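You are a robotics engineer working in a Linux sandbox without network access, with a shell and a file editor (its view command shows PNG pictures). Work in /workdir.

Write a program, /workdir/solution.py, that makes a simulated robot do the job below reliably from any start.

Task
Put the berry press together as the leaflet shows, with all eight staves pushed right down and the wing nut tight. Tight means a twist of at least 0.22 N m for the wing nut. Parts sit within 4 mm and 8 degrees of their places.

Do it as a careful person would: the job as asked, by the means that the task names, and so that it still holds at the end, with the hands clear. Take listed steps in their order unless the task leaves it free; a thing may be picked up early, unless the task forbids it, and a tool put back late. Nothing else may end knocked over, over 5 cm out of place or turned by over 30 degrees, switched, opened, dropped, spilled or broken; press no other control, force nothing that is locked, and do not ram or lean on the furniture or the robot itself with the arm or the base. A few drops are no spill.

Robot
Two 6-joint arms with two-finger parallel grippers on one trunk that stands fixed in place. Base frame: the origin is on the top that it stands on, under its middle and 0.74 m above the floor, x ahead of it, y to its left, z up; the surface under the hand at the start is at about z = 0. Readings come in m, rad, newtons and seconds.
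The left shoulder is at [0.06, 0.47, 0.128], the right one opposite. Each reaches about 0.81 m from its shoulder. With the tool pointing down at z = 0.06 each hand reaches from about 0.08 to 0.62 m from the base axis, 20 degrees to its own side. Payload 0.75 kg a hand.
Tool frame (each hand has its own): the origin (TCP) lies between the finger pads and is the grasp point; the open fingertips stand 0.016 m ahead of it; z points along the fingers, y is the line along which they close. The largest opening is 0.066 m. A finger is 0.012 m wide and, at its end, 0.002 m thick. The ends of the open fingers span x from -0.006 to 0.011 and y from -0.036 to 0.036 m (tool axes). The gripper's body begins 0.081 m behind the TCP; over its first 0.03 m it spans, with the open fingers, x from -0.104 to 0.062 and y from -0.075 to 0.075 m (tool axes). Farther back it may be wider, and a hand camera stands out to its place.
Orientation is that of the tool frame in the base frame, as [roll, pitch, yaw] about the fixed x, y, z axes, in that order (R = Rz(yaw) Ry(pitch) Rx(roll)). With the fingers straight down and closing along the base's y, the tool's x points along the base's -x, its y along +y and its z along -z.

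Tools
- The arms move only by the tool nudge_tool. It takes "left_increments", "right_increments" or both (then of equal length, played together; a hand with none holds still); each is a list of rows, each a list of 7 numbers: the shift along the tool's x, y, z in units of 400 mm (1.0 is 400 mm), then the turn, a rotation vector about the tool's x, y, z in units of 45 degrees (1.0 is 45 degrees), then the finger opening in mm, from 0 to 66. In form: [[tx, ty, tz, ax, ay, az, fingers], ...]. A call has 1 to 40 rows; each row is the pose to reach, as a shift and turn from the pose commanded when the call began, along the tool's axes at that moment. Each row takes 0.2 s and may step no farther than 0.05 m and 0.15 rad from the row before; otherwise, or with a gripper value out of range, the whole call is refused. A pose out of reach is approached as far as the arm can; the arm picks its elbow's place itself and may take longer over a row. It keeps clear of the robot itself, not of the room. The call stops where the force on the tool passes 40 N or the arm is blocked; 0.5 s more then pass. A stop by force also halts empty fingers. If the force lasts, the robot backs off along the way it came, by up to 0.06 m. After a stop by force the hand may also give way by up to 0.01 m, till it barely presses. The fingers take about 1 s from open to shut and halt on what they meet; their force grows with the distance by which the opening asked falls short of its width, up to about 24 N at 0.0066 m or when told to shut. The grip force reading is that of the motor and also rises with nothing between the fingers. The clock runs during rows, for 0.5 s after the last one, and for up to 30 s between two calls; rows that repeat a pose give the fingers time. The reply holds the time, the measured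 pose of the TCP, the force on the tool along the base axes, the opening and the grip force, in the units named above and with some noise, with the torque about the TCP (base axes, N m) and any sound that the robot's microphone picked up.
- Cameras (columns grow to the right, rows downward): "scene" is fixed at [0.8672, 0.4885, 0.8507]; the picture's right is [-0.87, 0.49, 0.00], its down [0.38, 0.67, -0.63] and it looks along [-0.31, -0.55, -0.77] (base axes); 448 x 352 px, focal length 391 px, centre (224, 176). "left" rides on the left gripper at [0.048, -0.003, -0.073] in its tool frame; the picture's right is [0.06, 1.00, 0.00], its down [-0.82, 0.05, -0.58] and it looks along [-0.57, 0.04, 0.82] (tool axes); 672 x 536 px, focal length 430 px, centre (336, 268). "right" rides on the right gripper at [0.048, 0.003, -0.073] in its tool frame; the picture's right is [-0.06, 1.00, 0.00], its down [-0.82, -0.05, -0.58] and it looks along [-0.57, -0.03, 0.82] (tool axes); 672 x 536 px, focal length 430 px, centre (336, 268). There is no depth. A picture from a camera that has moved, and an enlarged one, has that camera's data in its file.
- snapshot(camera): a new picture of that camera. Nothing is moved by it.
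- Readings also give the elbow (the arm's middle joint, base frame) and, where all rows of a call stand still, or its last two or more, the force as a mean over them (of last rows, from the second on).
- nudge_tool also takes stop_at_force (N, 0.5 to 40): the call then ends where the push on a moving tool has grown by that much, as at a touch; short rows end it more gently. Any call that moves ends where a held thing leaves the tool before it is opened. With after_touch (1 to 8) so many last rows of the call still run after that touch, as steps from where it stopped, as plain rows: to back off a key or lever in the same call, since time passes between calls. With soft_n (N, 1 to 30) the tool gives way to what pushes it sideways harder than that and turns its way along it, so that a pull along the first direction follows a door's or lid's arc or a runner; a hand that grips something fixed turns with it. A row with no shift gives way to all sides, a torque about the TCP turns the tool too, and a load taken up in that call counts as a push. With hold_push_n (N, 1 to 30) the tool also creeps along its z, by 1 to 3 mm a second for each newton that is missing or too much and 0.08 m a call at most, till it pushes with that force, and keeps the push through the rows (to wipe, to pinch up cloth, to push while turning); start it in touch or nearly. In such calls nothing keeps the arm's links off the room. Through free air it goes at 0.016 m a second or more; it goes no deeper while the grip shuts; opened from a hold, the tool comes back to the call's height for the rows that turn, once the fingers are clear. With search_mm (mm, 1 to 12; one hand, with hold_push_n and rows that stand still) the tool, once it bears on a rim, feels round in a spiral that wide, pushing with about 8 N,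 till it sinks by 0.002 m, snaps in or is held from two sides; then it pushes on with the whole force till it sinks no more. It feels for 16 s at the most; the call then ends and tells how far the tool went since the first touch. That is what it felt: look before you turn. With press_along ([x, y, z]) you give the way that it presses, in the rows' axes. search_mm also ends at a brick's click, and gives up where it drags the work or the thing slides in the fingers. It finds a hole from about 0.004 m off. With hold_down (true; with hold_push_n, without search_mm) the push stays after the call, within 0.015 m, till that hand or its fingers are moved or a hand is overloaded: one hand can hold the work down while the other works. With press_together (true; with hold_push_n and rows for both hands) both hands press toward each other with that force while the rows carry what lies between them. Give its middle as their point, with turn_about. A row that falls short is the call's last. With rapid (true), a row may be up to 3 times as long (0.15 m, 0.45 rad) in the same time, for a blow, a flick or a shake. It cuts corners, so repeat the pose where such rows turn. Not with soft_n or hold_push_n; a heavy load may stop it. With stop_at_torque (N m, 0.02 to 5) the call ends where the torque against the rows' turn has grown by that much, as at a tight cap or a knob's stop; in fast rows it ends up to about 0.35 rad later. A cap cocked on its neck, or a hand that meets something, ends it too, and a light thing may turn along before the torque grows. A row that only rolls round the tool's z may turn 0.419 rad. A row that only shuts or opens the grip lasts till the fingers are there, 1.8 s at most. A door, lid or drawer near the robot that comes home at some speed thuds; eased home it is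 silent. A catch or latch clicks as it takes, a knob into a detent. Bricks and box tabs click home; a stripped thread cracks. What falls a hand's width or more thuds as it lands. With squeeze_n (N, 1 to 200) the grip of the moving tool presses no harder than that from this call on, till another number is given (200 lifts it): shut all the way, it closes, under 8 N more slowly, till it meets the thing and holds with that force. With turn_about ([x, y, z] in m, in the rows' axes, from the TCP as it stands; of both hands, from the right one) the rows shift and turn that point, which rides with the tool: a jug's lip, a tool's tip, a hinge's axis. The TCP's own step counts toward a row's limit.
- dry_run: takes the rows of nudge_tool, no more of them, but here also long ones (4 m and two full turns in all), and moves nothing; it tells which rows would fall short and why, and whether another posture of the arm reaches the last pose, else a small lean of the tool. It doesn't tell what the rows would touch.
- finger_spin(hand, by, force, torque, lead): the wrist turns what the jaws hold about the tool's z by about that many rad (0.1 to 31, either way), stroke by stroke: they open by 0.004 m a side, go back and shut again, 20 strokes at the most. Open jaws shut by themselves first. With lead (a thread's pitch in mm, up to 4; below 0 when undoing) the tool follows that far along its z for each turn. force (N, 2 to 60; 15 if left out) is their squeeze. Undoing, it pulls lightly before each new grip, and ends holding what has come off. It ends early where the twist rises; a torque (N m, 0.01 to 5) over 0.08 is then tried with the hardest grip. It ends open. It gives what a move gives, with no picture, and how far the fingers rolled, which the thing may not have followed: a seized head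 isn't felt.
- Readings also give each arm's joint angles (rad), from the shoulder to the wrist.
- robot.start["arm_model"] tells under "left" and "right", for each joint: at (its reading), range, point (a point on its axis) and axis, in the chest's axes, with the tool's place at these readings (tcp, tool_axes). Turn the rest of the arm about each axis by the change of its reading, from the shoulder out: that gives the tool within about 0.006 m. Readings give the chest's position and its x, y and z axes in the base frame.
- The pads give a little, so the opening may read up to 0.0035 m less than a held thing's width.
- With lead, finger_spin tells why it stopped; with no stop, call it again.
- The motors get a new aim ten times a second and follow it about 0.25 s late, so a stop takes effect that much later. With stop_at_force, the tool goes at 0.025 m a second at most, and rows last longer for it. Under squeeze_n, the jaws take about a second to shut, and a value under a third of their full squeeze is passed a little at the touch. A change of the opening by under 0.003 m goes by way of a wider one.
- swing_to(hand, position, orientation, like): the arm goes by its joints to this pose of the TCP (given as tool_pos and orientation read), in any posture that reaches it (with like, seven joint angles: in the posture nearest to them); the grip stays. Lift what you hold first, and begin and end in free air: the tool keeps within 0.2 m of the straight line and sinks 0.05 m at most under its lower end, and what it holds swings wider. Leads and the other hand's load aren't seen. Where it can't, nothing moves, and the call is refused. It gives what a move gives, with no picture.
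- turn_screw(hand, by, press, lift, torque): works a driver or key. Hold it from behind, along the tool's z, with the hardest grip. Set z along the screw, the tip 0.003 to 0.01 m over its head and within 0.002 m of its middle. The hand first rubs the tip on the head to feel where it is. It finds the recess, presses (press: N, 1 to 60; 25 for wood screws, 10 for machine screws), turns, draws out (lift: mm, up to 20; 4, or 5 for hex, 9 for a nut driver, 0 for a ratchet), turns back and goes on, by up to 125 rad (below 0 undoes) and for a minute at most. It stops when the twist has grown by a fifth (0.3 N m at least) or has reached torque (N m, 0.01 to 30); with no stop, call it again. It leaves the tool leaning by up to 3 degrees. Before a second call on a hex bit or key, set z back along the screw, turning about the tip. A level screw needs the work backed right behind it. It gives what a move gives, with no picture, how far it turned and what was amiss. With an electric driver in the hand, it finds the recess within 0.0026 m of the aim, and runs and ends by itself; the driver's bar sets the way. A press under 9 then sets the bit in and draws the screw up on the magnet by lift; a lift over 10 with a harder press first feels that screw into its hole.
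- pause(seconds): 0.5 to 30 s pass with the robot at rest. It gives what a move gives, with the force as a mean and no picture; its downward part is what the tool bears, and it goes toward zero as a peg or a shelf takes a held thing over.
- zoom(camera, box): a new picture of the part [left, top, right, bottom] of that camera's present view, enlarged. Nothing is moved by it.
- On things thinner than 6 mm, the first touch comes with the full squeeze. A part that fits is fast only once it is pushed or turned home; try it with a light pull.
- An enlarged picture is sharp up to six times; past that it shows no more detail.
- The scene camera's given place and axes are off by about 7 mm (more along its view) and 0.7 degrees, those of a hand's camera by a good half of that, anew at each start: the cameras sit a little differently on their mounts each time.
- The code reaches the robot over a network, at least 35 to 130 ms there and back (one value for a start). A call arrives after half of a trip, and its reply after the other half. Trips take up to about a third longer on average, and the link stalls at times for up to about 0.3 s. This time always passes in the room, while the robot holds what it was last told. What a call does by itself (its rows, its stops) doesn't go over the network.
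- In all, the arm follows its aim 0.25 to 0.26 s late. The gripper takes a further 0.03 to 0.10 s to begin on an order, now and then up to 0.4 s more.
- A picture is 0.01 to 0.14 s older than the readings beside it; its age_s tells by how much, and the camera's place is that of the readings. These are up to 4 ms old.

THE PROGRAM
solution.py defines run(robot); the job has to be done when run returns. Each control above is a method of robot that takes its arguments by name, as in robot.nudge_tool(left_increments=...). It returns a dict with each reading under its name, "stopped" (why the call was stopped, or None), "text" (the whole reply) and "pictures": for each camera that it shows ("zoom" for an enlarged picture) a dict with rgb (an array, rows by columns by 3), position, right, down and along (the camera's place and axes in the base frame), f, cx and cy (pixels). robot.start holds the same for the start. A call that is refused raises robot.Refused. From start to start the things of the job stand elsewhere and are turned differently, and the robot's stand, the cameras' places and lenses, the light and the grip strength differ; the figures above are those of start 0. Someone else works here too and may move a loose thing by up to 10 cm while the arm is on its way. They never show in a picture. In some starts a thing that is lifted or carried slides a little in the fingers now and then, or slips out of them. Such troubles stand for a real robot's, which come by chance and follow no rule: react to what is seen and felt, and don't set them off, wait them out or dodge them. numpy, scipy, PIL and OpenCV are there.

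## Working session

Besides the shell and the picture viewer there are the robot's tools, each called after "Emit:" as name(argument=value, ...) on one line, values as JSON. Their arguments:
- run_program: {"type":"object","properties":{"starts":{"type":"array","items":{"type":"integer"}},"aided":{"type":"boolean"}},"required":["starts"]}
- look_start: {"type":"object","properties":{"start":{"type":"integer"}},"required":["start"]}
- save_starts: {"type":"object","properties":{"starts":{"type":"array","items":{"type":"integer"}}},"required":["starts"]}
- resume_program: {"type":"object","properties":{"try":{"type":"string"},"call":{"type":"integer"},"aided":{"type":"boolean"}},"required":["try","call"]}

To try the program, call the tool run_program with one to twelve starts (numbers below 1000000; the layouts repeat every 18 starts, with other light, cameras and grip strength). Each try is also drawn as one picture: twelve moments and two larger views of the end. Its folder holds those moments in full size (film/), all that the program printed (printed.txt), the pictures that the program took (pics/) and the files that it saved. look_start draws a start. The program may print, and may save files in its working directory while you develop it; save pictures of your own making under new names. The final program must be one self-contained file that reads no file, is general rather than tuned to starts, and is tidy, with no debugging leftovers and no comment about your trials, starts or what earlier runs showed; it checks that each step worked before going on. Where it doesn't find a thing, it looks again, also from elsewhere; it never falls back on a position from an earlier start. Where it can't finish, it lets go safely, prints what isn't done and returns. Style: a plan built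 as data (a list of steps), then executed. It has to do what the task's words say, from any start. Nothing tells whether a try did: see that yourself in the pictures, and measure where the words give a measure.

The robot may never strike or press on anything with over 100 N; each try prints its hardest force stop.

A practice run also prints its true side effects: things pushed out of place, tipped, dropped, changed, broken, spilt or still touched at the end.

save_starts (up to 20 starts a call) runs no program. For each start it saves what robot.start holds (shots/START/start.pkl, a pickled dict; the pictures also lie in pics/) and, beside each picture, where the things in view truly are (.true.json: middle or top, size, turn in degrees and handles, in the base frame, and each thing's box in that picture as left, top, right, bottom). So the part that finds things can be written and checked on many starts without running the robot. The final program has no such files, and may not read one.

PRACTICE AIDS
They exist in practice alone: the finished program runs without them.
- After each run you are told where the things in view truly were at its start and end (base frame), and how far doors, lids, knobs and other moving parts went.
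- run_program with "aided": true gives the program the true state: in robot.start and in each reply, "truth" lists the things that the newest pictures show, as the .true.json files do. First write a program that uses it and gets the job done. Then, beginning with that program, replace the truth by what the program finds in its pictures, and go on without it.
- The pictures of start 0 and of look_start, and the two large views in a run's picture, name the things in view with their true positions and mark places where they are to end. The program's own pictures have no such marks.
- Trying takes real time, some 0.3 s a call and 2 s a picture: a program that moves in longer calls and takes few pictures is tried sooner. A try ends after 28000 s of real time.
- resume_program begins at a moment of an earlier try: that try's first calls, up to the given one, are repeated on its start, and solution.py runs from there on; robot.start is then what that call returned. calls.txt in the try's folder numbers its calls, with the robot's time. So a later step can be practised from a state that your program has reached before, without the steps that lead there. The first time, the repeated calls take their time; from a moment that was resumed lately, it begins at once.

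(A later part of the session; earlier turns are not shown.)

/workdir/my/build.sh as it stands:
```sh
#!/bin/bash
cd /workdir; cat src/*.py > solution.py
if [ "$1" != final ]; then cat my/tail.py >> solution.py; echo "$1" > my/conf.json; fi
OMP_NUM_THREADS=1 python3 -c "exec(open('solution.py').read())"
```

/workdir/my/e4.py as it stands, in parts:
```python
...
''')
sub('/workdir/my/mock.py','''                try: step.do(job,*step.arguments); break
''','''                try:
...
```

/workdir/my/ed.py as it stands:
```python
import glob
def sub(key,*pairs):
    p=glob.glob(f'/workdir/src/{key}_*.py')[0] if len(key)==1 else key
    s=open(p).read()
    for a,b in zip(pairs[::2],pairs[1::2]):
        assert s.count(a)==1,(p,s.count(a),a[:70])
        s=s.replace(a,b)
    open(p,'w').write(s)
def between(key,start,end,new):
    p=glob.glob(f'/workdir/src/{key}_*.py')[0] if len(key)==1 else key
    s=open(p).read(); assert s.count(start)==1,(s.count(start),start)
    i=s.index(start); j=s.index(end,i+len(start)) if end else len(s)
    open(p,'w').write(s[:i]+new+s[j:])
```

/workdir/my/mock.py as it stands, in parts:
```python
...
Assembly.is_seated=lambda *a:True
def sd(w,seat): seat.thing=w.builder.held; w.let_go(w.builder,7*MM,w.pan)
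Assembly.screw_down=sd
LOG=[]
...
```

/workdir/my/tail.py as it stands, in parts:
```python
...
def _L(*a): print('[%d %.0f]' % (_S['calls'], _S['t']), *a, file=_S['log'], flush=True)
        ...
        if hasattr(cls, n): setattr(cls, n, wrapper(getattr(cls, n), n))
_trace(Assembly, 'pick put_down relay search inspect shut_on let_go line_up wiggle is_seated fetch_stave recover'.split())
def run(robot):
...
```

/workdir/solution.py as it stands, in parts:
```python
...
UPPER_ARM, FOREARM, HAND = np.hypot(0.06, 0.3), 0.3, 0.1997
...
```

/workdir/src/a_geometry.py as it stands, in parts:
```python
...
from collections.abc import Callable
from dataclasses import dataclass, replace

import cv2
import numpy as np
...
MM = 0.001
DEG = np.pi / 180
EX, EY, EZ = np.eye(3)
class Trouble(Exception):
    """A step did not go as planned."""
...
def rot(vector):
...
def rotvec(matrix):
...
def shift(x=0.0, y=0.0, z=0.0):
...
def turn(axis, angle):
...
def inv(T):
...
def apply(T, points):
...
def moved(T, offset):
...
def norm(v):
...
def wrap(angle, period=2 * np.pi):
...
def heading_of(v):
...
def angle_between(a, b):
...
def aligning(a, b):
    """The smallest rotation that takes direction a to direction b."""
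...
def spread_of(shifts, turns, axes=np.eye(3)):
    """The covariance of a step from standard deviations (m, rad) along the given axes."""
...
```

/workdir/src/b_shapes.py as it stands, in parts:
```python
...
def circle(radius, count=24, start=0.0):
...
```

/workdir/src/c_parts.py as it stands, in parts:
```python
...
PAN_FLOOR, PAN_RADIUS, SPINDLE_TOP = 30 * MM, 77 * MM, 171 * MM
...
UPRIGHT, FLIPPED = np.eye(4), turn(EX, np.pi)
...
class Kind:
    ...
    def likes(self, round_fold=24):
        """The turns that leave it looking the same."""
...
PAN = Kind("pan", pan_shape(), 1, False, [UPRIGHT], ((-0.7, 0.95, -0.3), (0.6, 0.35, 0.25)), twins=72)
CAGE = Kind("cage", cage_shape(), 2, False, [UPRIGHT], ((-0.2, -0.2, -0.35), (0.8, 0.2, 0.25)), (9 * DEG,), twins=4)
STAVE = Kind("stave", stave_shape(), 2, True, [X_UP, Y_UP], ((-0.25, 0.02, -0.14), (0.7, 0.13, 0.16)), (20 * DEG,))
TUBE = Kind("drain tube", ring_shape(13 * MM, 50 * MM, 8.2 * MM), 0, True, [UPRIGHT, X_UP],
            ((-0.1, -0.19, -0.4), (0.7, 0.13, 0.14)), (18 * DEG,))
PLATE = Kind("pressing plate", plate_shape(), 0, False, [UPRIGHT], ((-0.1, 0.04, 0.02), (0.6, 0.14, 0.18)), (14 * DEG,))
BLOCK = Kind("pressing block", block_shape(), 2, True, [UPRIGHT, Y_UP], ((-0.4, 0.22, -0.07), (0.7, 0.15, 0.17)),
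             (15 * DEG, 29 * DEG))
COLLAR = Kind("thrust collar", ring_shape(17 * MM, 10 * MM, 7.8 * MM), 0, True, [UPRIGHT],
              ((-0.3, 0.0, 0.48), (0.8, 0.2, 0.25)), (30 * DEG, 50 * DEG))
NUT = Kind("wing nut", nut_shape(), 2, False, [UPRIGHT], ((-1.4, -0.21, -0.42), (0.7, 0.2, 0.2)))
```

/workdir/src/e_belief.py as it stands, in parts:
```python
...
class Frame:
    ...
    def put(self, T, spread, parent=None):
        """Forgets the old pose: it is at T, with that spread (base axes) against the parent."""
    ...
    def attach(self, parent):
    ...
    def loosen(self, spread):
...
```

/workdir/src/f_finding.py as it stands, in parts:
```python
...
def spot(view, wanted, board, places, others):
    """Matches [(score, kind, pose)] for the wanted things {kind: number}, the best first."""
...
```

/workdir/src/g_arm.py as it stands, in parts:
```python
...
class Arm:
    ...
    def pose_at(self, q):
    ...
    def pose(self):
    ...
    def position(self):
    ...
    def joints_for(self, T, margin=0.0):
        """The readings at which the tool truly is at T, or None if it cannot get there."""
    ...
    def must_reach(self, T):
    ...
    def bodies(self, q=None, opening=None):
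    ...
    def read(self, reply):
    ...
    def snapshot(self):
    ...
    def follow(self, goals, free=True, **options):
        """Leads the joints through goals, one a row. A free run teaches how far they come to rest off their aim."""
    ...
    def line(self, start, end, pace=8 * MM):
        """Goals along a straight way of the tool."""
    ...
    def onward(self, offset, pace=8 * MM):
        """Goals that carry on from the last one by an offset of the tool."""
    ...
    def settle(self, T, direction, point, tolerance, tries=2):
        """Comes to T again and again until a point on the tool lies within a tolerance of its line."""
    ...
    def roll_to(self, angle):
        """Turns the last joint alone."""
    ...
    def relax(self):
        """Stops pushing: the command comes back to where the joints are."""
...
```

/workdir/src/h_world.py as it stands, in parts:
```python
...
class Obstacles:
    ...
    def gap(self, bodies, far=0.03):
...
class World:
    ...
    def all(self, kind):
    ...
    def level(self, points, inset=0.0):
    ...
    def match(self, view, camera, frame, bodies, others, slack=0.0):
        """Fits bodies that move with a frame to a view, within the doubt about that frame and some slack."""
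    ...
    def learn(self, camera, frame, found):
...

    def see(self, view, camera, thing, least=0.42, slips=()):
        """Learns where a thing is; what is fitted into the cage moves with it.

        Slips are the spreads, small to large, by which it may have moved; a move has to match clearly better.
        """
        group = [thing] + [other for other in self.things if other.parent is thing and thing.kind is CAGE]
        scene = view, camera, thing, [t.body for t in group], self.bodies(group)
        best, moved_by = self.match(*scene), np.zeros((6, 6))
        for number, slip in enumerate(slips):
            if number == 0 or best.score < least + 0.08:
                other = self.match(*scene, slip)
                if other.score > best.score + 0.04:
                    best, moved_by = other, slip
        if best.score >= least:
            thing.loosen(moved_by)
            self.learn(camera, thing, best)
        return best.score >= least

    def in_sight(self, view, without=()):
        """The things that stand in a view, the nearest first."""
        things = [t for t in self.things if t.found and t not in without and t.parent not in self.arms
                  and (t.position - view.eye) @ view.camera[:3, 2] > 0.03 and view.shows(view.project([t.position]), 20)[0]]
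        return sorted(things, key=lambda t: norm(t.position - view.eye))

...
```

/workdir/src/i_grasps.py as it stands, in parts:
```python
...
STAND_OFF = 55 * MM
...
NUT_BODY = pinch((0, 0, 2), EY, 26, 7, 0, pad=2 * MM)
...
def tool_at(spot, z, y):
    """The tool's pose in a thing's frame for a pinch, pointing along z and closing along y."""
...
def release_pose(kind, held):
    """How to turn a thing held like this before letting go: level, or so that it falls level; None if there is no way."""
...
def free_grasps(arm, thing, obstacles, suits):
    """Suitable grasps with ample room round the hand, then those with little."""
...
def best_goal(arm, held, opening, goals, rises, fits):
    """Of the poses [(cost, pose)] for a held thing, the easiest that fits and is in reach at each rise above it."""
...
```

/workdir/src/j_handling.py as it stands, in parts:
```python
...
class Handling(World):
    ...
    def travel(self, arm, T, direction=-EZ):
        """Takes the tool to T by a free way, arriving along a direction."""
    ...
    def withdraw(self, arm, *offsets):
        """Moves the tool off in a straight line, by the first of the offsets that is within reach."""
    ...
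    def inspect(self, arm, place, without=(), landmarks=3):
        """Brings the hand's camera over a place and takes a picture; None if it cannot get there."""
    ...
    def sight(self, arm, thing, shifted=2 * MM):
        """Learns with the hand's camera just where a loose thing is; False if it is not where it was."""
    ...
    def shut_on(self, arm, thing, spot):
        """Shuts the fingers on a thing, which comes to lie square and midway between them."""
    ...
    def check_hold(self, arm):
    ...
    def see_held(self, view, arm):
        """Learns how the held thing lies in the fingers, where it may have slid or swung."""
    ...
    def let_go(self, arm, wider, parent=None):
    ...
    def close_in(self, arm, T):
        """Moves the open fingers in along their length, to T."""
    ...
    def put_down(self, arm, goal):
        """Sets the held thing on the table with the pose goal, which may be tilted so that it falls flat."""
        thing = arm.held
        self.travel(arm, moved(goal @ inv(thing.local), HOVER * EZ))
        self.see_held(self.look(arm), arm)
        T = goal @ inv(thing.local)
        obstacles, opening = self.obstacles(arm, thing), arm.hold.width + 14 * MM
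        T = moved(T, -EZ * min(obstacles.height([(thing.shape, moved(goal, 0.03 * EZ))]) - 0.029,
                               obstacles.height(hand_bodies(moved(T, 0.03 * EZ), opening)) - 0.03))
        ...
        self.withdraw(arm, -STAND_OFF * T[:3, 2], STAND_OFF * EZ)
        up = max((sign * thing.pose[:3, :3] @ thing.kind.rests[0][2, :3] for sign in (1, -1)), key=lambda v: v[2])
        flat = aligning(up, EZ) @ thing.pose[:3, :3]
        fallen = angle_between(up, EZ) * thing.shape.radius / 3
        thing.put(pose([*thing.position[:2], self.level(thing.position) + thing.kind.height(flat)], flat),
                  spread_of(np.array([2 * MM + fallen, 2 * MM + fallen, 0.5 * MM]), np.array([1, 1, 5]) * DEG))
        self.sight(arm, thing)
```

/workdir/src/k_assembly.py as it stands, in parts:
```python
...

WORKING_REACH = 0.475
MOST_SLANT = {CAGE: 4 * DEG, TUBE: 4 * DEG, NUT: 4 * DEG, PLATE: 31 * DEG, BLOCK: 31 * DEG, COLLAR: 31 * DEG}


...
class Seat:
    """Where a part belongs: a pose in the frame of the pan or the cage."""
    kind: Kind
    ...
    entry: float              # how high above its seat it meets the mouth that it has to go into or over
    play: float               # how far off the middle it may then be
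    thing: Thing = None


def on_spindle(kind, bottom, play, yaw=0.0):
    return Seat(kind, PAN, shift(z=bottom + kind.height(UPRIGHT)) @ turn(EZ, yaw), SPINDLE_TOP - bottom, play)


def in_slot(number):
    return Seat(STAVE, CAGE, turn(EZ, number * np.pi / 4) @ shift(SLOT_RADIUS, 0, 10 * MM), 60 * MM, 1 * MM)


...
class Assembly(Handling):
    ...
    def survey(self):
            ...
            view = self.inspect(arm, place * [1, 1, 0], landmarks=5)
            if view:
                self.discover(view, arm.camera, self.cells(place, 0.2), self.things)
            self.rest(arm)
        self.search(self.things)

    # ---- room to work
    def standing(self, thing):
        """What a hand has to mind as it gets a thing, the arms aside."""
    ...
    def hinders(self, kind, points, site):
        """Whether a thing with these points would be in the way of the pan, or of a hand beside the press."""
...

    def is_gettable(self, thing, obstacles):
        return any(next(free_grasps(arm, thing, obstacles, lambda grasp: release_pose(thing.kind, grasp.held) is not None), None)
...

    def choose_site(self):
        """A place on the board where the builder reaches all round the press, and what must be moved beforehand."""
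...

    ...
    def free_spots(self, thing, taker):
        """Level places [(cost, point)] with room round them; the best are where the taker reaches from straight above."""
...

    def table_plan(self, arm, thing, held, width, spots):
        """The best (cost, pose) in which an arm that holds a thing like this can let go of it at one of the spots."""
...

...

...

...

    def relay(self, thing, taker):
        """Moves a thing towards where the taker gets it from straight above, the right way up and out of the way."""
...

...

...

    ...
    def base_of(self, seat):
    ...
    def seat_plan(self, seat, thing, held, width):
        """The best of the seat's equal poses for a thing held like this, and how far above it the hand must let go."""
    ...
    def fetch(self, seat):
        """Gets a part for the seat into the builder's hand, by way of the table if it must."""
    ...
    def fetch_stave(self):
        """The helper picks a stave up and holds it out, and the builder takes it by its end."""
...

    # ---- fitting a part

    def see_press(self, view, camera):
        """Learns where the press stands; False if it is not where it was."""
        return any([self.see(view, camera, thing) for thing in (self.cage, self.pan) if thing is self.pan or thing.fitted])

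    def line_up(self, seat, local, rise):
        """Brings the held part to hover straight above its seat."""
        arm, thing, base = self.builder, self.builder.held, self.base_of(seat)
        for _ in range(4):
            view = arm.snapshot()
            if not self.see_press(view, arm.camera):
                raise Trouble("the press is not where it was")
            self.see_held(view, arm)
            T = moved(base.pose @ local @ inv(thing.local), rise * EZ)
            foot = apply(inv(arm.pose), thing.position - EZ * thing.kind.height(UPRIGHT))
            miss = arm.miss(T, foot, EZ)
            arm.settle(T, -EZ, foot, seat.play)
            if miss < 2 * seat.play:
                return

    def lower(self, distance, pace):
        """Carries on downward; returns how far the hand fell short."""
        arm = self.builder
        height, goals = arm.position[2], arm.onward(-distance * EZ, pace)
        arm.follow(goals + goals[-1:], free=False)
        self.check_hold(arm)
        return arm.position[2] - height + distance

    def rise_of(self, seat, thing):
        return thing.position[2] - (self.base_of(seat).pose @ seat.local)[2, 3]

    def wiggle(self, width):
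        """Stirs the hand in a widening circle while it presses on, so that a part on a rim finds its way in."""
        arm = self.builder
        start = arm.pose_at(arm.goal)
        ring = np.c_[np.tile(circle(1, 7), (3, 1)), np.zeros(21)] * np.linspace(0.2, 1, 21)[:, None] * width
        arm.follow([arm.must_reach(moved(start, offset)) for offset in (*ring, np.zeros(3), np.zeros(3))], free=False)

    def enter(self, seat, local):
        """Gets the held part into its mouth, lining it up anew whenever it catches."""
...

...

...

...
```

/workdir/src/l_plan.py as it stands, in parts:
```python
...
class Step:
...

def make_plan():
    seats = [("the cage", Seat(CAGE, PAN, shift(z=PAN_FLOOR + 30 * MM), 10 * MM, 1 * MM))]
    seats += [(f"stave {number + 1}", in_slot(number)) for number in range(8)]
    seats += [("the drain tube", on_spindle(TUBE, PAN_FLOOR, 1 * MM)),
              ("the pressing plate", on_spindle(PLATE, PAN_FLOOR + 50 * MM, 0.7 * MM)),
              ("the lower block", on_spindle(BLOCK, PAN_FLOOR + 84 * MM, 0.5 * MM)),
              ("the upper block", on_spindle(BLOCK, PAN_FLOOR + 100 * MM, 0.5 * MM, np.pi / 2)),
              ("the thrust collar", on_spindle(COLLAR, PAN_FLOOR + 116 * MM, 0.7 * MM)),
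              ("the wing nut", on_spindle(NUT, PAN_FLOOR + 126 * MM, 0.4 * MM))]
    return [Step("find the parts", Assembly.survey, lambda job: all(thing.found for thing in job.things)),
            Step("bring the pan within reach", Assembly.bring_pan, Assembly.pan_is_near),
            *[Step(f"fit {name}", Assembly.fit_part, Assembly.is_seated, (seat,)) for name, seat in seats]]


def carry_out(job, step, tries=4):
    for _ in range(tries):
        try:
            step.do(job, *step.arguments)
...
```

```bash
cd /workdir/my; cat > e6.py <<'E'
from ed import *
sub('a','from dataclasses import dataclass, replace\n','from dataclasses import dataclass, replace\nfrom types import SimpleNamespace\n')
sub('j','''        up = max((sign * thing.pose[:3, :3] @ thing.kind.rests[0][2, :3] for sign in (1, -1)), key=lambda v: v[2])
        flat = aligning(up, EZ) @ thing.pose[:3, :3]
        fallen = angle_between(up, EZ) * thing.shape.radius / 3
        thing.put(pose([*thing.position[:2], self.level(thing.position) + thing.kind.height(flat)], flat),
                  spread_of(np.array([2 * MM + fallen, 2 * MM + fallen, 0.5 * MM]), np.array([1, 1, 5]) * DEG))
        self.sight(arm, thing)
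''','''        flat = self.fallen_flat(thing.kind, thing.pose)
        doubt = 2 * MM + norm(rotvec(inv(flat) @ thing.pose)) * thing.shape.radius / 3
        thing.put(flat, spread_of(np.array([doubt, doubt, 0.5 * MM]), np.array([1, 1, 5]) * DEG))
        self.sight(arm, thing)

    def fallen_flat(self, kind, T):
        up = max((sign * T[:3, :3] @ kind.rests[0][2, :3] for sign in (1, -1)), key=lambda v: v[2])
        flat = aligning(up, EZ) @ T[:3, :3]
        return pose([*T[:2, 3], self.level(T[:3, 3]) + kind.height(flat)], flat)
''')
between('k','    def table_plan(','    def relay(','''    def table_plan(self, arm, thing, held, width, spots, suits=lambda goal: True):
        """The best (cost, pose) in which an arm that holds a thing like this can let go of it at one of the spots."""
        way, obstacles, near = release_pose(thing.kind, held), self.standing(thing), []
        if way is None:
            return None
        reach = 0.6 + HAND * norm((way @ held)[:2, 2])
        for cost, p in spots:
            if len(near) < 14 and norm((p - arm.shoulder)[:2]) < reach - 0.025 and all(norm(p - n) > 25 * MM for _, n in near):
                near.append((cost, p))

        def fits(goal, bodies):
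            return (obstacles.gap(bodies) > 9 * MM and obstacles.gap([(thing.shape, goal)]) > 12 * MM
                    and obstacles.height(bodies) > 0 and arm.joints_for(goal @ held @ shift(z=-STAND_OFF), 0.05) is not None
                    and not self.hinders(thing.kind, apply(goal, thing.shape.corners), self.site) and suits(goal))

        goals = [(3 * cost, shift(*p + EZ * (thing.kind.height(way) + 3 * MM)) @ turn(EZ, yaw) @ way)
                 for cost, p in near for yaw in np.arange(24) * 15 * DEG]
        return best_goal(arm, held, width + 14 * MM, goals, (0, 0.042), fits)

    def set_aside(self, arm, taker):
        """Puts what an arm holds on the table, if possible so that the taker can get at it."""
        thing, checks = arm.held, itertools.count()

        def suits(goal):
            there = SimpleNamespace(kind=thing.kind, shape=thing.shape, pose=self.fallen_flat(thing.kind, goal))
            return next(checks) < 12 and self.is_gettable(there, self.standing(thing), [taker])

        task = arm, thing, inv(thing.local), arm.hold.width, self.free_spots(thing, taker)
        plan = self.table_plan(*task, suits) or self.table_plan(*task)
        if plan is None:
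            raise Trouble(f"there is no place to put the {thing.kind.name} down")
        self.put_down(arm, plan[1])

''')
between('k','    def is_gettable(','    def choose_site(','''    def is_gettable(self, thing, obstacles, arms=None):
        return any(next(free_grasps(arm, thing, obstacles, lambda grasp: release_pose(thing.kind, grasp.held) is not None), None)
                   for arm in arms or self.arms)

''')
sub('k','''    thing: Thing = None

''','''    thing: Thing = None
    hold: tuple = None        # the tool's pose in the part's frame as it was let go, and the pinch

''')
between('k','    # ---- fitting a part',None,'''    # ---- fitting a part

    def see_press(self, view, camera, without=()):
        """Learns where the press stands, from its pan, its cage and the topmost of the parts on its spindle."""
        parts = [t for t in self.things if (t.fitted or t is self.pan) and t not in without]
        marks = [t for t in parts if t.kind in (PAN, CAGE)]
        marks += sorted((t for t in parts if t.kind not in (PAN, CAGE, STAVE)), key=lambda t: t.position[2])[-2:]
        slips = [spread_of(np.array([size, size, 0]) * MM, np.array([0, 0, size]) * DEG) for size in (1.5, 7)]
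        self.see(view, camera, self.pan, 0.36, slips, parts, learn=False)
        return any([self.see(view, camera, mark, 0.4, group=[t for t in parts if t is mark or t.parent is mark is self.cage])
                    for mark in marks])

    def line_up(self, seat, local, rise):
        """Brings the held part to hover straight above its seat."""
        arm, thing, base = self.builder, self.builder.held, self.base_of(seat)
        for _ in range(3):
            view = arm.snapshot()
            if not self.see_press(view, arm.camera):
                self.pan.found = False
                raise Trouble("the press is not where it was")
            self.see_held(view, arm)
            T = moved(base.pose @ local @ inv(thing.local), rise * EZ)
            foot = apply(inv(arm.pose), thing.position - EZ * thing.kind.height(UPRIGHT))
            miss = arm.miss(T, foot, EZ)
            arm.settle(T, -EZ, foot, 0.8 * MM)
            if miss < 4 * MM:
                return

    def lower(self, distance, pace):
        arm = self.builder
        goals = arm.onward(-distance * EZ, pace)
        arm.follow(goals + goals[-1:], free=False)
        self.check_hold(arm)

    def rise_of(self, seat, thing):
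        return thing.position[2] - (self.base_of(seat).pose @ seat.local)[2, 3]

    def stir(self, seat, rise, widths):
        """Leads the hand round in ever wider circles while it presses on, until the held part has sunk below a rise."""
        arm, thing = self.builder, self.builder.held
        middle, last = arm.pose_at(arm.goal), 0
        for width in widths:
            if self.rise_of(seat, thing) < rise:
                break
            ring = np.c_[circle(1, 9), np.zeros(9)] * np.linspace((last + width) / 2, width, 9)[:, None] * MM
            arm.follow([arm.must_reach(moved(middle, offset)) for offset in ring], free=False)
            last = width
        if last:
            arm.follow([arm.must_reach(middle)] * 2, free=False)
        return self.rise_of(seat, thing) < rise

    def enter(self, seat, local):
        """Gets the held part into its mouth, lining it up anew whenever it catches."""
        arm, thing = self.builder, self.builder.held
        for _ in range(4):
            self.line_up(seat, local, seat.entry + 6 * MM)
            self.lower(self.rise_of(seat, thing) - seat.entry + 9 * MM, 3 * MM)
            if self.start_thread(seat) if seat.kind is NUT else self.stir(seat, seat.entry - 4.5 * MM, (3, 4.5, 6, 7.5)):
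                return
            self.withdraw(arm, 22 * MM * EZ)
        raise Trouble(f"the {thing.kind.name} does not go in")

    def take_back(self, seat):
        """Takes hold again of a part that is not well seated, and draws it out."""
        arm, thing, (held, spot) = self.builder, seat.thing, seat.hold
        arm.opening = spot.width + 9 * MM
        self.travel(arm, thing.pose @ held @ shift(z=-0.6 * STAND_OFF), (thing.pose @ held)[:3, 2])
        self.close_in(arm, thing.pose @ held)
        self.shut_on(arm, thing, spot)
        seat.thing, thing.fitted = None, False
        self.withdraw(arm, (seat.entry + 18 * MM - self.rise_of(seat, thing)) * EZ)

    def fit_part(self, seat):
        arm = self.builder
        self.find_press()
        if seat.thing:
            if self.is_seated(seat):
                return
        if seat.thing:
            self.take_back(seat)
        if not arm.held:
            self.fetch_stave() if seat.kind is STAVE else self.fetch(seat)
        thing, base = arm.held, self.base_of(seat)
        plan = self.seat_plan(seat, thing, inv(thing.local), arm.hold.width)
        if plan is None:
            self.set_aside(arm, self.helper if seat.kind is STAVE else arm)
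            raise Trouble(f"the {thing.kind.name} cannot be fitted as it is held")
        local, drop = plan

        def above(rise):
            return moved(base.pose @ local @ inv(thing.local), rise * EZ)

        if seat.kind is NUT:
            local = local @ turn(EZ, ROLL_END - arm.side * arm.must_reach(above(0))[5])
        if seat.kind is CAGE and norm((thing.position - base.position)[:2]) > 15 * MM:
            self.travel(arm, above(SPINDLE_TOP - PAN_FLOOR + 12 * MM))
            arm.follow(arm.line(arm.pose_at(arm.goal), above(seat.entry + 20 * MM), 15 * MM))
        elif seat.kind is not CAGE:
            self.travel(arm, above(seat.entry + 13 * MM))
        self.enter(seat, local)
        if seat.kind is not NUT:
            self.lower(self.rise_of(seat, thing) - drop + 4 * MM, 7 * MM)
            self.stir(seat, drop + 2.5 * MM, (3, 5))
        seat.thing, seat.hold, thing.fitted = thing, (inv(thing.local), arm.hold), True
        self.let_go(arm, 7 * MM if seat.kind is not NUT else 14 * MM, base)
        if seat.kind is not NUT:
            thing.put(base.pose @ local, spread_of(np.array([1.2, 1.2, 1]) * MM, np.array([1.5, 1.5, 3]) * DEG), base)
        self.withdraw(arm, EZ * max(0.045, SPINDLE_TOP + 0.045 - arm.position[2] if seat.kind is not STAVE else 0))

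    def find_press(self):
        pass

    def is_seated(self, seat):
        """Looks at a fitted part, from elsewhere too if need be; one that is not to be seen there counts as lost."""
        arm, thing = self.builder, seat.thing
        if thing is None:
            return False
        slips = [spread_of(np.array([1, 1, 2]) * MM * size, np.array([1.5, 1.5, 3]) * DEG * size) for size in (1.5, 4)]
        for again in (False, True):
            view = self.inspect(arm, thing.position) if again else arm.snapshot()
            if view and self.see_press(view, arm.camera, [thing]) | self.see(view, arm.camera, thing, 0.45, slips) and self.see(view, arm.camera, thing, 0.45):
                break
        else:
            seat.thing, thing.fitted, thing.found = None, False, False
            thing.attach(None)
            return False
        off = inv(seat.local) @ thing.local
        tilt, angle = angle_between(off[:3, 2] * np.sign(off[2, 2]), EZ), min(norm(rotvec(off @ like)) for like in seat.kind.likes(120))
        _L('SEAT', seat.kind.name, off[:3, 3] / MM, 'tilt %.1f angle %.1f' % (tilt / DEG, angle / DEG))
        if seat.kind is NUT:
            return norm(off[:2, 3]) < 3 * MM and off[2, 3] < seat.entry and tilt < 5 * DEG
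        return norm(off[:2, 3]) < 3.6 * MM and off[2, 3] < 2.5 * MM and angle < 6.5 * DEG and (seat.kind is not CAGE or tilt < 2 * DEG)

    # ---- the wing nut

    def twist(self, angle, **options):
        """Turns the held nut clockwise about its own axis; returns whether the twist rose."""
        arm = self.builder
        start = arm.pose_at(arm.goal)
        axis = apply(start, arm.held.local[:3, 3])
        angles = np.linspace(0, angle, 2 + int(abs(angle) / 0.125))[1:]
        goals = [arm.must_reach(shift(*axis) @ turn(EZ, -a) @ shift(*-axis) @ start) for a in angles]
        r = arm.follow(goals + goals[-1:], free=False, **options)
        _L('TWIST %.2f' % angle, 'q5 %.3f lag %.3f' % (arm.q[5], arm.command[5] - arm.q[5]), arm.wrench, 'z %.1f' % (arm.position[2] / MM))
        return r["stopped"]

    def roll_left(self):
        return ROLL_END + self.builder.side * self.builder.goal[5]

    def start_thread(self, seat):
        """Turns the nut that rests on the spindle's end, and tries with a light pull whether it has taken."""
        arm = self.builder
        _L('rise %.1f' % (self.rise_of(seat, arm.held) / MM))
        self.twist(self.roll_left(), stop_at_torque=0.25)
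        height = arm.position[2]
        _L('rise %.1f' % (self.rise_of(seat, arm.held) / MM))
        self.lower(height - arm.pose_at(arm.goal)[2, 3] - 2 * (height - arm.pose_at(arm.goal)[2, 3]) - 12 * MM, 4 * MM)
        taken = arm.position[2] - height < 4 * MM
        _L('PULL %.1f' % ((arm.position[2] - height) / MM))
        if taken:
            arm.relax()
        return taken

    def grip_nut(self, nut):
        """Turns the open hand back as far as it can, and takes the nut by its body, between the wings."""
        arm = self.builder
        centre = apply(nut.pose, NUT_BODY.centre)
        grips = []
        for yaw in np.r_[-24:25:6, 156:205:6] * DEG:
            across = rot(EZ * (heading_of(nut.pose[:, 1]) + yaw)) @ EX
            T = shift(*centre - NUT_BODY.centre) @ tool_at(NUT_BODY, -EZ, across)
            q = arm.joints_for(T)
            if q is not None and abs(q[5]) < ROLL_END:
                grips.append((-arm.side * q[5] + 0.01 * abs(wrap(yaw, np.pi)), T, q))
        if not grips:
            raise Trouble("the wing nut is out of reach")
        _, T, q = min(grips, key=lambda grip: grip[0])
        arm.opening = NUT_BODY.width + 14 * MM
        if norm((arm.position - T[:3, 3])[:2]) < 12 * MM and arm.in_step:
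            arm.roll_to(q[5])
        else:
            self.travel(arm, moved(T, 40 * MM * EZ))
        self.close_in(arm, T)
        self.shut_on(arm, nut, replace(NUT_BODY, across=nut.pose[:3, :3].T @ T[:3, 1]))

    def release_nut(self, seat):
        arm, nut = self.builder, self.builder.held
        stands = pose([*self.pan.position[:2], nut.position[2]], turn(EZ, heading_of(nut.pose[:, 0])))
        self.let_go(arm, 14 * MM)
        nut.put(stands, spread_of(np.array([0.3, 0.3, 1]) * MM, np.array([0.5, 0.5, 4]) * DEG), self.pan)
        self.withdraw(arm, 42 * MM * EZ)
        view = arm.snapshot()
        self.see_press(view, arm.camera, [nut])
        self.see(view, arm.camera, nut, 0.4, [spread_of(np.array([0, 0, size]) * MM, np.array([0, 0, 8 * size]) * DEG) for size in (1, 4)])
        _L('NUT rise %.1f' % (self.rise_of(seat, nut) / MM))

    def screw_down(self, seat):
        arm, nut = self.builder, seat.thing
        for _ in range(20):
            self.grip_nut(nut)
            self.lower(2 * MM, 2 * MM)
            stopped = self.twist(self.roll_left(), stop_at_torque=0.25)
            if stopped:
                for _ in range(3):
                    self.twist(0.03)
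            self.release_nut(seat)
            if stopped:
                return

    def is_tight(self, seat):
        return True
''')
sub('k','WORKING_REACH = 0.475\n','WORKING_REACH = 0.475\nROLL_END = 2.8\n',
'''    play: float               # how far off the middle it may then be
''','','def on_spindle(kind, bottom, play, yaw=0.0):','def on_spindle(kind, bottom, yaw=0.0):','SPINDLE_TOP - bottom, play)','SPINDLE_TOP - bottom)','60 * MM, 1 * MM)','60 * MM)',
'''        self.lower(height - arm.pose_at(arm.goal)[2, 3] - 2 * (height - arm.pose_at(arm.goal)[2, 3]) - 12 * MM, 4 * MM)
''','''        self.lower(arm.pose_at(arm.goal)[2, 3] - height - 12 * MM, 4 * MM)
''')
between('h','    def see(self','    def in_sight(','''    def see(self, view, camera, thing, least=0.42, slips=(), group=None, learn=True):
        """Learns where a thing is, by itself or by a group of things that move with it.

        Slips are the spreads, small to large, by which it may have moved; a move has to match clearly better.
        """
        group = group or [thing] + [other for other in self.things if other.parent is thing and thing.kind is CAGE]
        scene = view, camera, thing, [t.body for t in group], self.bodies(group)
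        best, moved_by = self.match(*scene), np.zeros((6, 6))
        for number, slip in enumerate(slips):
            if number == 0 or best.score < least + 0.08:
                other = self.match(*scene, slip)
                if other.score > best.score + 0.04:
                    best, moved_by = other, slip
        if best.score >= least and (learn or moved_by.any()):
            thing.loosen(moved_by)
            self.learn(camera, thing, best)
        return best.score >= least

''')
between('l','def make_plan():','def carry_out','''def make_plan():
    nut = on_spindle(NUT, PAN_FLOOR + 126 * MM)
    seats = [("the cage", Seat(CAGE, PAN, shift(z=PAN_FLOOR + 30 * MM), 10 * MM))]
    seats += [(f"stave {number + 1}", in_slot(number)) for number in range(8)]
    seats += [("the drain tube", on_spindle(TUBE, PAN_FLOOR)),
              ("the pressing plate", on_spindle(PLATE, PAN_FLOOR + 50 * MM)),
              ("the lower block", on_spindle(BLOCK, PAN_FLOOR + 84 * MM)),
              ("the upper block", on_spindle(BLOCK, PAN_FLOOR + 100 * MM, np.pi / 2)),
              ("the thrust collar", on_spindle(COLLAR, PAN_FLOOR + 116 * MM)),
              ("the wing nut", nut)]
    return [Step("find the parts", Assembly.survey, lambda job: all(thing.found for thing in job.things)),
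            Step("bring the pan within reach", Assembly.bring_pan, Assembly.pan_is_near),
            *[Step(f"fit {name}", Assembly.fit_part, Assembly.is_seated, (seat,)) for name, seat in seats],
            Step("tighten the wing nut", Assembly.screw_down, Assembly.is_tight, (nut,))]


''')
sub('k','''            if view and self.see_press(view, arm.camera, [thing]) | self.see(view, arm.camera, thing, 0.45, slips) and self.see(view, arm.camera, thing, 0.45):
                break
''','''            if view:
                self.see_press(view, arm.camera, [thing])
                if self.see(view, arm.camera, thing, 0.45, slips):
                    break
''','''        if seat.thing:
            if self.is_seated(seat):
                return
        if seat.thing:
''','''        if seat.thing:
''')
sub('/workdir/my/tail.py','let_go line_up wiggle is_seated fetch_stave recover','let_go line_up take_back is_seated fetch_stave recover tow grip_nut rake')
sub('/workdir/my/mock.py','''def sd(w,seat): seat.thing=w.builder.held; w.let_go(w.builder,7*MM,w.pan)
Assembly.screw_down=sd''','Assembly.start_thread=lambda *a:True')
E
python3 e6.py; grep -n "def hides" -B2 -A14 ../src/b_shapes.py | head -40; (OMP_NUM_THREADS=1 python3 mock.py 10 > m1.txt 2>&1 &) ; OMP_NUM_THREADS=1 python3 mock.py 3; sleep 15; cat m1.txt
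```

```text
73-                        np.where(self.kind == OUTLINE, a * b < 0, np.minimum(a, b) > 0.03))
74-
75:    def hides(self, points, eye, grow=-0.3 * MM):
76-        """Which points the solids hide from the eye, all in the shape's frame; a solid round the eye hides nothing."""
77-        depth = points @ self.planes[:, :3].T + self.planes[:, 3] - grow
78-        rate = self.planes[:, :3] @ eye + self.planes[:, 3] - grow - depth
79-        meet = -depth / np.where(np.abs(rate) < 1e-12, 1e-12, rate)
80-        enter = np.maximum.reduceat(np.where(rate <= -1e-12, meet, 0), self.firsts, 1)
81-        leave = np.minimum.reduceat(np.where(rate > -1e-12, meet, 1), self.firsts, 1)
82-        return ((np.maximum(enter, 0) < leave) & (leave < 1)).any(1)
83-
84-    def distance(self, T, points, far=0.05):
85-        """About how far the nearest of the points lies from the shape at T, up to far."""
86-        local = (points - T[:3, 3]) @ T[:3, :3]
87-        local = local[((local > self.low - far) & (local < self.high + far)).all(1)]
88-        if not len(local):
89-            return far
3 75s 248 calls 2336 rows R:cage(t0 s0) ->0.50,-0.36 SITE [ 0.46 -0.22] R:cage(t0 s0) R:tube(t0 s0) R:plate(t6 s8) R:block(t6 s90) ->0.40,-0.43 R:block(t0 s0) R:block(t8 s8) L:collar(t22 s23) ->0.38,-0.04 R:collar(t0 s0) L:nut(t15 s15) ->0.38,-0.04 R:nut(t0 s0) OK
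```

```bash
cd /workdir/my; cat m1.txt; ./build.sh '{"skip":[3,4,5,6,7,8,9,10]}'
```

```text
(no output)
```

Emit:
run_program(starts=[0,9,16,3])

```text
start 0: the program ran to its end; ended at 314 s after 121 calls; force stops 0; side effects: none; picture: runs/016_start0/film.png
truly, at the start (base frame, m): press pan middle [0.55, -0.017, 0.1], turned 92.0 degrees; stave cage middle [0.339, -0.378, 0.042], turned -24.0 degrees; oak stave middle [0.525, 0.105, 0.02], turned -160.0 degrees; oak stave middle [0.525, 0.167, 0.02], turned -160.0 degrees; oak stave middle [0.525, 0.229, 0.02], turned -160.0 degrees; oak stave middle [0.525, 0.291, 0.02], turned -160.0 degrees; oak stave middle [0.405, 0.105, 0.02], turned -160.0 degrees; oak stave middle [0.405, 0.167, 0.02], turned -160.0 degrees; oak stave middle [0.405, 0.229, 0.02], turned -160.0 degrees; oak stave middle [0.405, 0.291, 0.02], turned -160.0 degrees; drain tube middle [0.318, -0.238, 0.013], turned 88.0 degrees; pressing plate middle [0.546, -0.485, 0.026], turned -39.0 degrees; pressing block middle [0.626, -0.312, 0.022], turned 121.0 degrees; pressing block middle [0.396, -0.002, 0.022], turned -174.0 degrees; thrust collar middle [0.694, 0.097, 0.014], turned -91.0 degrees; wing nut middle [0.646, 0.195, 0.028], turned -179.0 degrees
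truly, at the end (base frame, m): press pan middle [0.486, -0.253, 0.1], turned 93.0 degrees; stave cage middle [0.474, -0.253, 0.074], turned -87.0 degrees; oak stave middle [0.525, 0.105, 0.02], turned 36.0 degrees; oak stave middle [0.525, 0.167, 0.02], turned 36.0 degrees; oak stave middle [0.525, 0.229, 0.02], turned 36.0 degrees; oak stave middle [0.525, 0.291, 0.02], turned 36.0 degrees; oak stave middle [0.405, 0.105, 0.02], turned 36.0 degrees; oak stave middle [0.405, 0.167, 0.02], turned 36.0 degrees; oak stave middle [0.405, 0.229, 0.02], turned 36.0 degrees; oak stave middle [0.405, 0.291, 0.02], turned 36.0 degrees; drain tube middle [0.474, -0.253, 0.069], turned 18.0 degrees; pressing plate middle [0.474, -0.253, 0.111], turned 64.0 degrees; pressing block middle [0.474, -0.253, 0.152], turned -178.0 degrees; pressing block middle [0.475, -0.253, 0.136], turned 92.0 degrees; thrust collar middle [0.694, 0.097, 0.014], turned -91.0 degrees; wing nut middle [0.646, 0.195, 0.028], turned -179.0 degrees
fit the thrust collar: the thrust collar lies otherwise than it seemed
fit the thrust collar: neither hand can get at the thrust collar
fit the thrust collar: neither hand can get at the thrust collar
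fit the thrust collar: neither hand can get at the thrust collar
GAVE UP at fit the thrust collar
calls 121 sim 314 s real 596 s cpu 111 s

start 9: the program ran to its end; ended at 277 s after 111 calls; force stops 0; side effects: press plate is still touched; press plate does not stay where it was left; picture: runs/016_start9/film.png
truly, at the start (base frame, m): press pan middle [0.436, -0.032, 0.1], turned -167.0 degrees; stave cage middle [0.298, -0.267, 0.038], turned -179.0 degrees; oak stave middle [0.511, 0.187, 0.02], turned 11.0 degrees; oak stave middle [0.51, 0.249, 0.02], turned 11.0 degrees; oak stave middle [0.509, 0.311, 0.02], turned 11.0 degrees; oak stave middle [0.508, 0.373, 0.02], turned 11.0 degrees; oak stave middle [0.391, 0.185, 0.02], turned 11.0 degrees; oak stave middle [0.39, 0.247, 0.02], turned 11.0 degrees; oak stave middle [0.389, 0.309, 0.02], turned 11.0 degrees; oak stave middle [0.388, 0.371, 0.02], turned 11.0 degrees; drain tube middle [0.65, -0.254, 0.039], turned -105.0 degrees; pressing plate middle [0.659, -0.16, 0.031], turned 100.0 degrees; pressing block middle [0.419, -0.407, 0.014], turned 21.0 degrees; pressing block middle [0.667, -0.007, 0.022], turned -152.0 degrees; thrust collar middle [0.573, -0.051, 0.019], turned 44.0 degrees; wing nut middle [0.604, 0.278, 0.028], turned 91.0 degrees
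truly, at the end (base frame, m): press pan middle [0.461, -0.217, 0.1], turned -150.0 degrees; stave cage middle [0.467, -0.227, 0.074], turned -149.0 degrees; oak stave middle [0.511, 0.187, 0.02], turned 44.0 degrees; oak stave middle [0.51, 0.249, 0.02], turned 44.0 degrees; oak stave middle [0.509, 0.311, 0.02], turned 44.0 degrees; oak stave middle [0.508, 0.373, 0.02], turned 44.0 degrees; oak stave middle [0.391, 0.185, 0.02], turned 44.0 degrees; oak stave middle [0.39, 0.247, 0.02], turned 44.0 degrees; oak stave middle [0.389, 0.309, 0.02], turned 44.0 degrees; oak stave middle [0.388, 0.371, 0.02], turned 44.0 degrees; drain tube middle [0.468, -0.226, 0.069], turned 129.0 degrees; pressing plate middle [0.468, -0.227, 0.215], turned 101.0 degrees; pressing block middle [0.419, -0.407, 0.014], turned 20.0 degrees; pressing block middle [0.667, -0.007, 0.022], turned -152.0 degrees; thrust collar middle [0.573, -0.051, 0.019], turned 44.0 degrees; wing nut middle [0.605, 0.278, 0.028], turned 91.0 degrees
fit the pressing plate: the press is not where it was
fit the pressing plate: the press is not where it was
fit the pressing plate: the press is not where it was
fit the pressing plate: the press is not where it was
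GAVE UP at fit the pressing plate
calls 111 sim 277 s real 557 s cpu 145 s

start 16: the program ran to its end; ended at 136 s after 48 calls; force stops 0; side effects: none; picture: runs/016_start16/film.png
truly, at the start (base frame, m): press pan middle [0.596, -0.038, 0.1], turned -88.0 degrees; stave cage middle [0.55, -0.489, 0.04], turned -25.0 degrees; oak stave middle [0.525, 0.105, 0.02], turned -179.0 degrees; oak stave middle [0.525, 0.167, 0.02], turned -179.0 degrees; oak stave middle [0.525, 0.229, 0.02], turned -179.0 degrees; oak stave middle [0.525, 0.291, 0.02], turned -179.0 degrees; oak stave middle [0.405, 0.105, 0.02], turned -179.0 degrees; oak stave middle [0.405, 0.167, 0.02], turned -179.0 degrees; oak stave middle [0.405, 0.229, 0.02], turned -179.0 degrees; oak stave middle [0.405, 0.291, 0.02], turned -179.0 degrees; drain tube middle [0.321, -0.318, 0.013], turned 92.0 degrees; pressing plate middle [0.385, -0.477, 0.027], turned -11.0 degrees; pressing block middle [0.639, -0.329, 0.022], turned -25.0 degrees; pressing block middle [0.417, -0.176, 0.022], turned -97.0 degrees; thrust collar middle [0.57, 0.358, 0.019], turned 115.0 degrees; wing nut middle [0.654, 0.197, 0.028], turned 112.0 degrees
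truly, at the end (base frame, m): press pan middle [0.48, -0.305, 0.1], turned -88.0 degrees; stave cage middle [0.492, -0.305, 0.074], turned -89.0 degrees; oak stave middle [0.525, 0.105, 0.02], turned 53.0 degrees; oak stave middle [0.525, 0.167, 0.02], turned 53.0 degrees; oak stave middle [0.525, 0.229, 0.02], turned 53.0 degrees; oak stave middle [0.525, 0.291, 0.02], turned 53.0 degrees; oak stave middle [0.405, 0.105, 0.02], turned 53.0 degrees; oak stave middle [0.405, 0.167, 0.02], turned 53.0 degrees; oak stave middle [0.405, 0.229, 0.02], turned 53.0 degrees; oak stave middle [0.405, 0.291, 0.02], turned 53.0 degrees; drain tube middle [0.321, -0.318, 0.013], turned 92.0 degrees; pressing plate middle [0.385, -0.477, 0.027], turned -11.0 degrees; pressing block middle [0.639, -0.329, 0.022], turned -25.0 degrees; pressing block middle [0.417, -0.176, 0.022], turned -97.0 degrees; thrust collar middle [0.57, 0.358, 0.019], turned 115.0 degrees; wing nut middle [0.654, 0.197, 0.028], turned 112.0 degrees
fit the drain tube: neither hand can get at the drain tube
fit the drain tube: neither hand can get at the drain tube
fit the drain tube: neither hand can get at the drain tube
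fit the drain tube: neither hand can get at the drain tube
GAVE UP at fit the drain tube
calls 48 sim 136 s real 329 s cpu 93 s

start 3: the program ran to its end; ended at 696 s after 291 calls; force stops 0; side effects: none; picture: runs/016_start3/film.png
truly, at the start (base frame, m): press pan middle [0.489, -0.051, 0.1], turned 92.0 degrees; stave cage middle [0.479, -0.31, 0.044], turned 92.0 degrees; oak stave middle [0.513, 0.104, 0.02], turned 6.0 degrees; oak stave middle [0.512, 0.166, 0.02], turned 6.0 degrees; oak stave middle [0.51, 0.228, 0.02], turned 6.0 degrees; oak stave middle [0.509, 0.29, 0.02], turned 6.0 degrees; oak stave middle [0.393, 0.101, 0.02], turned 6.0 degrees; oak stave middle [0.392, 0.163, 0.02], turned 6.0 degrees; oak stave middle [0.39, 0.225, 0.02], turned 6.0 degrees; oak stave middle [0.389, 0.287, 0.02], turned 6.0 degrees; drain tube middle [0.605, -0.437, 0.039], turned -178.0 degrees; pressing plate middle [0.413, -0.491, 0.025], turned -35.0 degrees; pressing block middle [0.609, -0.277, 0.022], turned 8.0 degrees; pressing block middle [0.534, -0.48, 0.015], turned 4.0 degrees; thrust collar middle [0.631, 0.273, 0.019], turned -23.0 degrees; wing nut middle [0.606, 0.197, 0.028], turned 92.0 degrees
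truly, at the end (base frame, m): press pan middle [0.466, -0.217, 0.1], turned 120.0 degrees; stave cage middle [0.456, -0.222, 0.074], turned -149.0 degrees; oak stave middle [0.514, 0.104, 0.02], turned 24.0 degrees; oak stave middle [0.512, 0.166, 0.02], turned 24.0 degrees; oak stave middle [0.51, 0.228, 0.02], turned 24.0 degrees; oak stave middle [0.509, 0.29, 0.02], turned 24.0 degrees; oak stave middle [0.394, 0.101, 0.02], turned 24.0 degrees; oak stave middle [0.392, 0.163, 0.02], turned 24.0 degrees; oak stave middle [0.39, 0.225, 0.02], turned 24.0 degrees; oak stave middle [0.389, 0.287, 0.02], turned 24.0 degrees; drain tube middle [0.457, -0.222, 0.069], turned -150.0 degrees; pressing plate middle [0.456, -0.222, 0.111], turned 53.0 degrees; pressing block middle [0.456, -0.222, 0.152], turned 120.0 degrees; pressing block middle [0.456, -0.223, 0.136], turned 30.0 degrees; thrust collar middle [0.455, -0.222, 0.165], turned -92.0 degrees; wing nut middle [0.456, -0.223, 0.184], turned 173.0 degrees
tighten the wing nut: the fingers missed the wing nut, shutting to 32 mm
calls 291 sim 696 s real 1444 s cpu 152 s
```

```bash
cd /workdir; cat > my/lg.sh <<'E'
#!/bin/bash
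# lg.sh RUN FROMSTEP [grep -v pattern]
awk "/==== step $2 /{p=1} p" /workdir/runs/$1/log.txt | grep -v "took\|n0 \|${3:-ZZZ}" | sed 's/ dq \[[^]]*\]//; s/ sd \[[^]]*\]//; s/  */ /g; s/^\[[0-9]* [0-9]*\]//; s/\[ /[/g; s/ \]/]/g' | cut -c1-${W:-170}
E
chmod +x my/lg.sh; my/lg.sh 016_start3 16 'see#\|rows at\|shut_on\|let_go\|grip_nut' | sed 's/nudge_tool {.stop_at_torque.: 0.25} | None |//' | head -70; python3 - <<'E'
import numpy as np
for s in (0,3,9,16):
    import re
    L=open(f'/workdir/runs/016_start{s}/log.txt').read()
    print(s,[l.split('SEAT')[1] for l in L.split('\n') if 'SEAT' in l], L.count('line_up'))
E
```

```text
 ==== step 16 fit the wing nut
 search 
 search 
 relay wing nut right
 pick left wing nut 
 put_down left 
 search 
 pick right wing nut 
 line_up wing nut 
 rise 10.4
  ["right joints allow a turn about the tool's z of: [2.967, -2.967]"]
  ["right joints allow a turn about the tool's z of: [0.349, -5.585]"]
  ["right joints allow a turn about the tool's z of: [0.175, -5.76]"]
 TWIST 5.61 q5 2.780 lag 0.014 [9.7 6.7 0.4 -0.13 -0.01 0.04] z 198.4
 rise 8.6
 PULL 0.3
 is_seated wing nut
 SEAT wing nut [-0.37 0.28 8.89] tilt 0.7 angle 29.3
 ==== step 17 tighten the wing nut
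  ["right joints allow a turn about the tool's z of: [1.047, -4.887]"]
  ["right joints allow a turn about the tool's z of: [0.175, -5.76]"]
 TWIST 3.64 q5 2.788 lag 0.012 [3.6 2. -0.5 -0.14 0.14 0.07] z 198.8
 NUT rise 8.3
  ["right joints allow a turn about the tool's z of: [2.967, -2.967]"]
  ["right joints allow a turn about the tool's z of: [0.349, -5.585]"]
  ["right joints allow a turn about the tool's z of: [0.175, -5.76]"]
 TWIST 5.60 q5 2.797 lag 0.003 [6.2 3.9 -1.2 0.07 0.01 0.03] z 198.4
 NUT rise 6.7
  ["right joints allow a turn about the tool's z of: [1.396, -4.538]"]
  ["right joints allow a turn about the tool's z of: [0.175, -5.76]"]
 TWIST 3.97 q5 2.789 lag 0.011 [6.3 3.4 -0.8 -0.13 0.21 0.03] z 197.6
 NUT rise 5.7
  ["right joints allow a turn about the tool's z of: [2.967, -2.967]"]
  ["right joints allow a turn about the tool's z of: [0.349, -5.585]"]
  ["right joints allow a turn about the tool's z of: [0.175, -5.76]"]
 TWIST 5.56 q5 2.798 lag 0.003 [9.2 5.8 0. -0.03 0.1 0.] z 193.8
 NUT rise 3.9
  ["right joints allow a turn about the tool's z of: [1.396, -4.538]"]
  ["right joints allow a turn about the tool's z of: [0.175, -5.76]"]
 TWIST 3.97 q5 2.791 lag 0.010 [11.2 6.2 4.8 -0.22 0.26 0.01] z 191.8
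 NUT rise 3.1
  ["right joints allow a turn about the tool's z of: [2.967, -2.967]"]
  ["right joints allow a turn about the tool's z of: [0.349, -5.585]"]
  ["right joints allow a turn about the tool's z of: [0.175, -5.76]"]
 TWIST 5.60 q5 2.790 lag 0.009 [8. 4.7 2.5 -0.01 0.43 0.07] z 190.9
 NUT rise 1.7
 PRINT tighten the wing nut: the fingers missed the wing nut, shutting to 32 mm
  ["right joints allow a turn about the tool's z of: [1.396, -4.538]"]
  ["right joints allow a turn about the tool's z of: [0.175, -5.76]"]
 TWIST 3.97 q5 2.788 lag 0.011 [8.5 4.3 0.5 -0.27 0.18 0.08] z 190.2
 NUT rise 0.5
 nudge_tool {'stop_at_torque': 0.25} | stopped in row 7 (right hand): the torque grew by the amount asked; the commanded pose is now the measured one | ["right joints all
 TWIST 5.52 q5 -1.998 lag 0.003 [-3.3 -1.5 -0.7 0.25 -0.17 -0.26] z 190.8
 TWIST 0.03 q5 -2.000 lag 0.035 [-4.4 -3.2 0.2 0.37 -0.22 0.04] z 190.8
 TWIST 0.03 q5 -1.998 lag 0.063 [4.8 2.1 3.3 -0.07 0.33 0.3] z 190.7
 TWIST 0.03 q5 -1.984 lag 0.079 [5.2 2.3 5.1 -0.06 0.33 0.42] z 190.7
 NUT rise 0.1
 ==== end
 left offsets [0.21 -0.02 0.35 -1.12 0.5 -2.] [1.74 2.21 5.61] [0.28 -0.07] mount [5.47 3.89 2.45] trim [2.88 5.4 0.03 -0.77 -0.43 3.59 2.13 1.89 -2.29 -1.93 -0.17 -0.67]
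 right offsets [-1.26 -0.35 0.21 4.05 -0.43 -3.13] [0.92 -3.78 2.59] [0.03 -0.] mount [-4.43 -2.99 5.21] trim [-1.01 1.88 -5.89 -0.13 13.58 2.33 -0.64 5.8 -14.72 -0.32 5.
 PRINT calls 291 sim 696 s real 1444 s cpu 152 s
0 [' cage [ 0.86  0.44 -0.67] tilt 0.3 angle 0.4', ' drain tube [0.61 0.25 0.25] tilt 0.1 angle 0.2', ' pressing plate [ 0.41  0.58 -0.14] tilt 0.1 angle 0.2', ' pressing block [ 0.52 -0.55 -0.58] tilt 0.1 angle 0.2', ' pressing block [ 0.06 -0.81 -0.33] tilt 0.8 angle 1.0'] 5
3 [' cage [0.7  0.43 0.  ] tilt 0.3 angle 0.6', ' drain tube [0.84 0.24 0.29] tilt 0.2 angle 0.3', ' pressing plate [0.14 1.   0.2 ] tilt 0.0 angle 0.1', ' pressing block [-0.57  0.65 -0.33] tilt 0.4 angle 0.4', ' pressing block [ 1.5  -0.26 -0.13] tilt 0.4 angle 0.4', ' thrust collar [-0.34  1.51  0.43] tilt 0.2 angle 0.4', ' wing nut [-0.37  0.28  8.89] tilt 0.7 angle 29.3'] 7
9 [' cage [ 0.56 -0.08 -0.47] tilt 0.2 angle 0.6', ' drain tube [-0.96 -0.3   0.41] tilt 0.3 angle 0.3'] 6
16 [' cage [-0.44 -0.06 -0.7 ] tilt 0.2 angle 1.2'] 1
```

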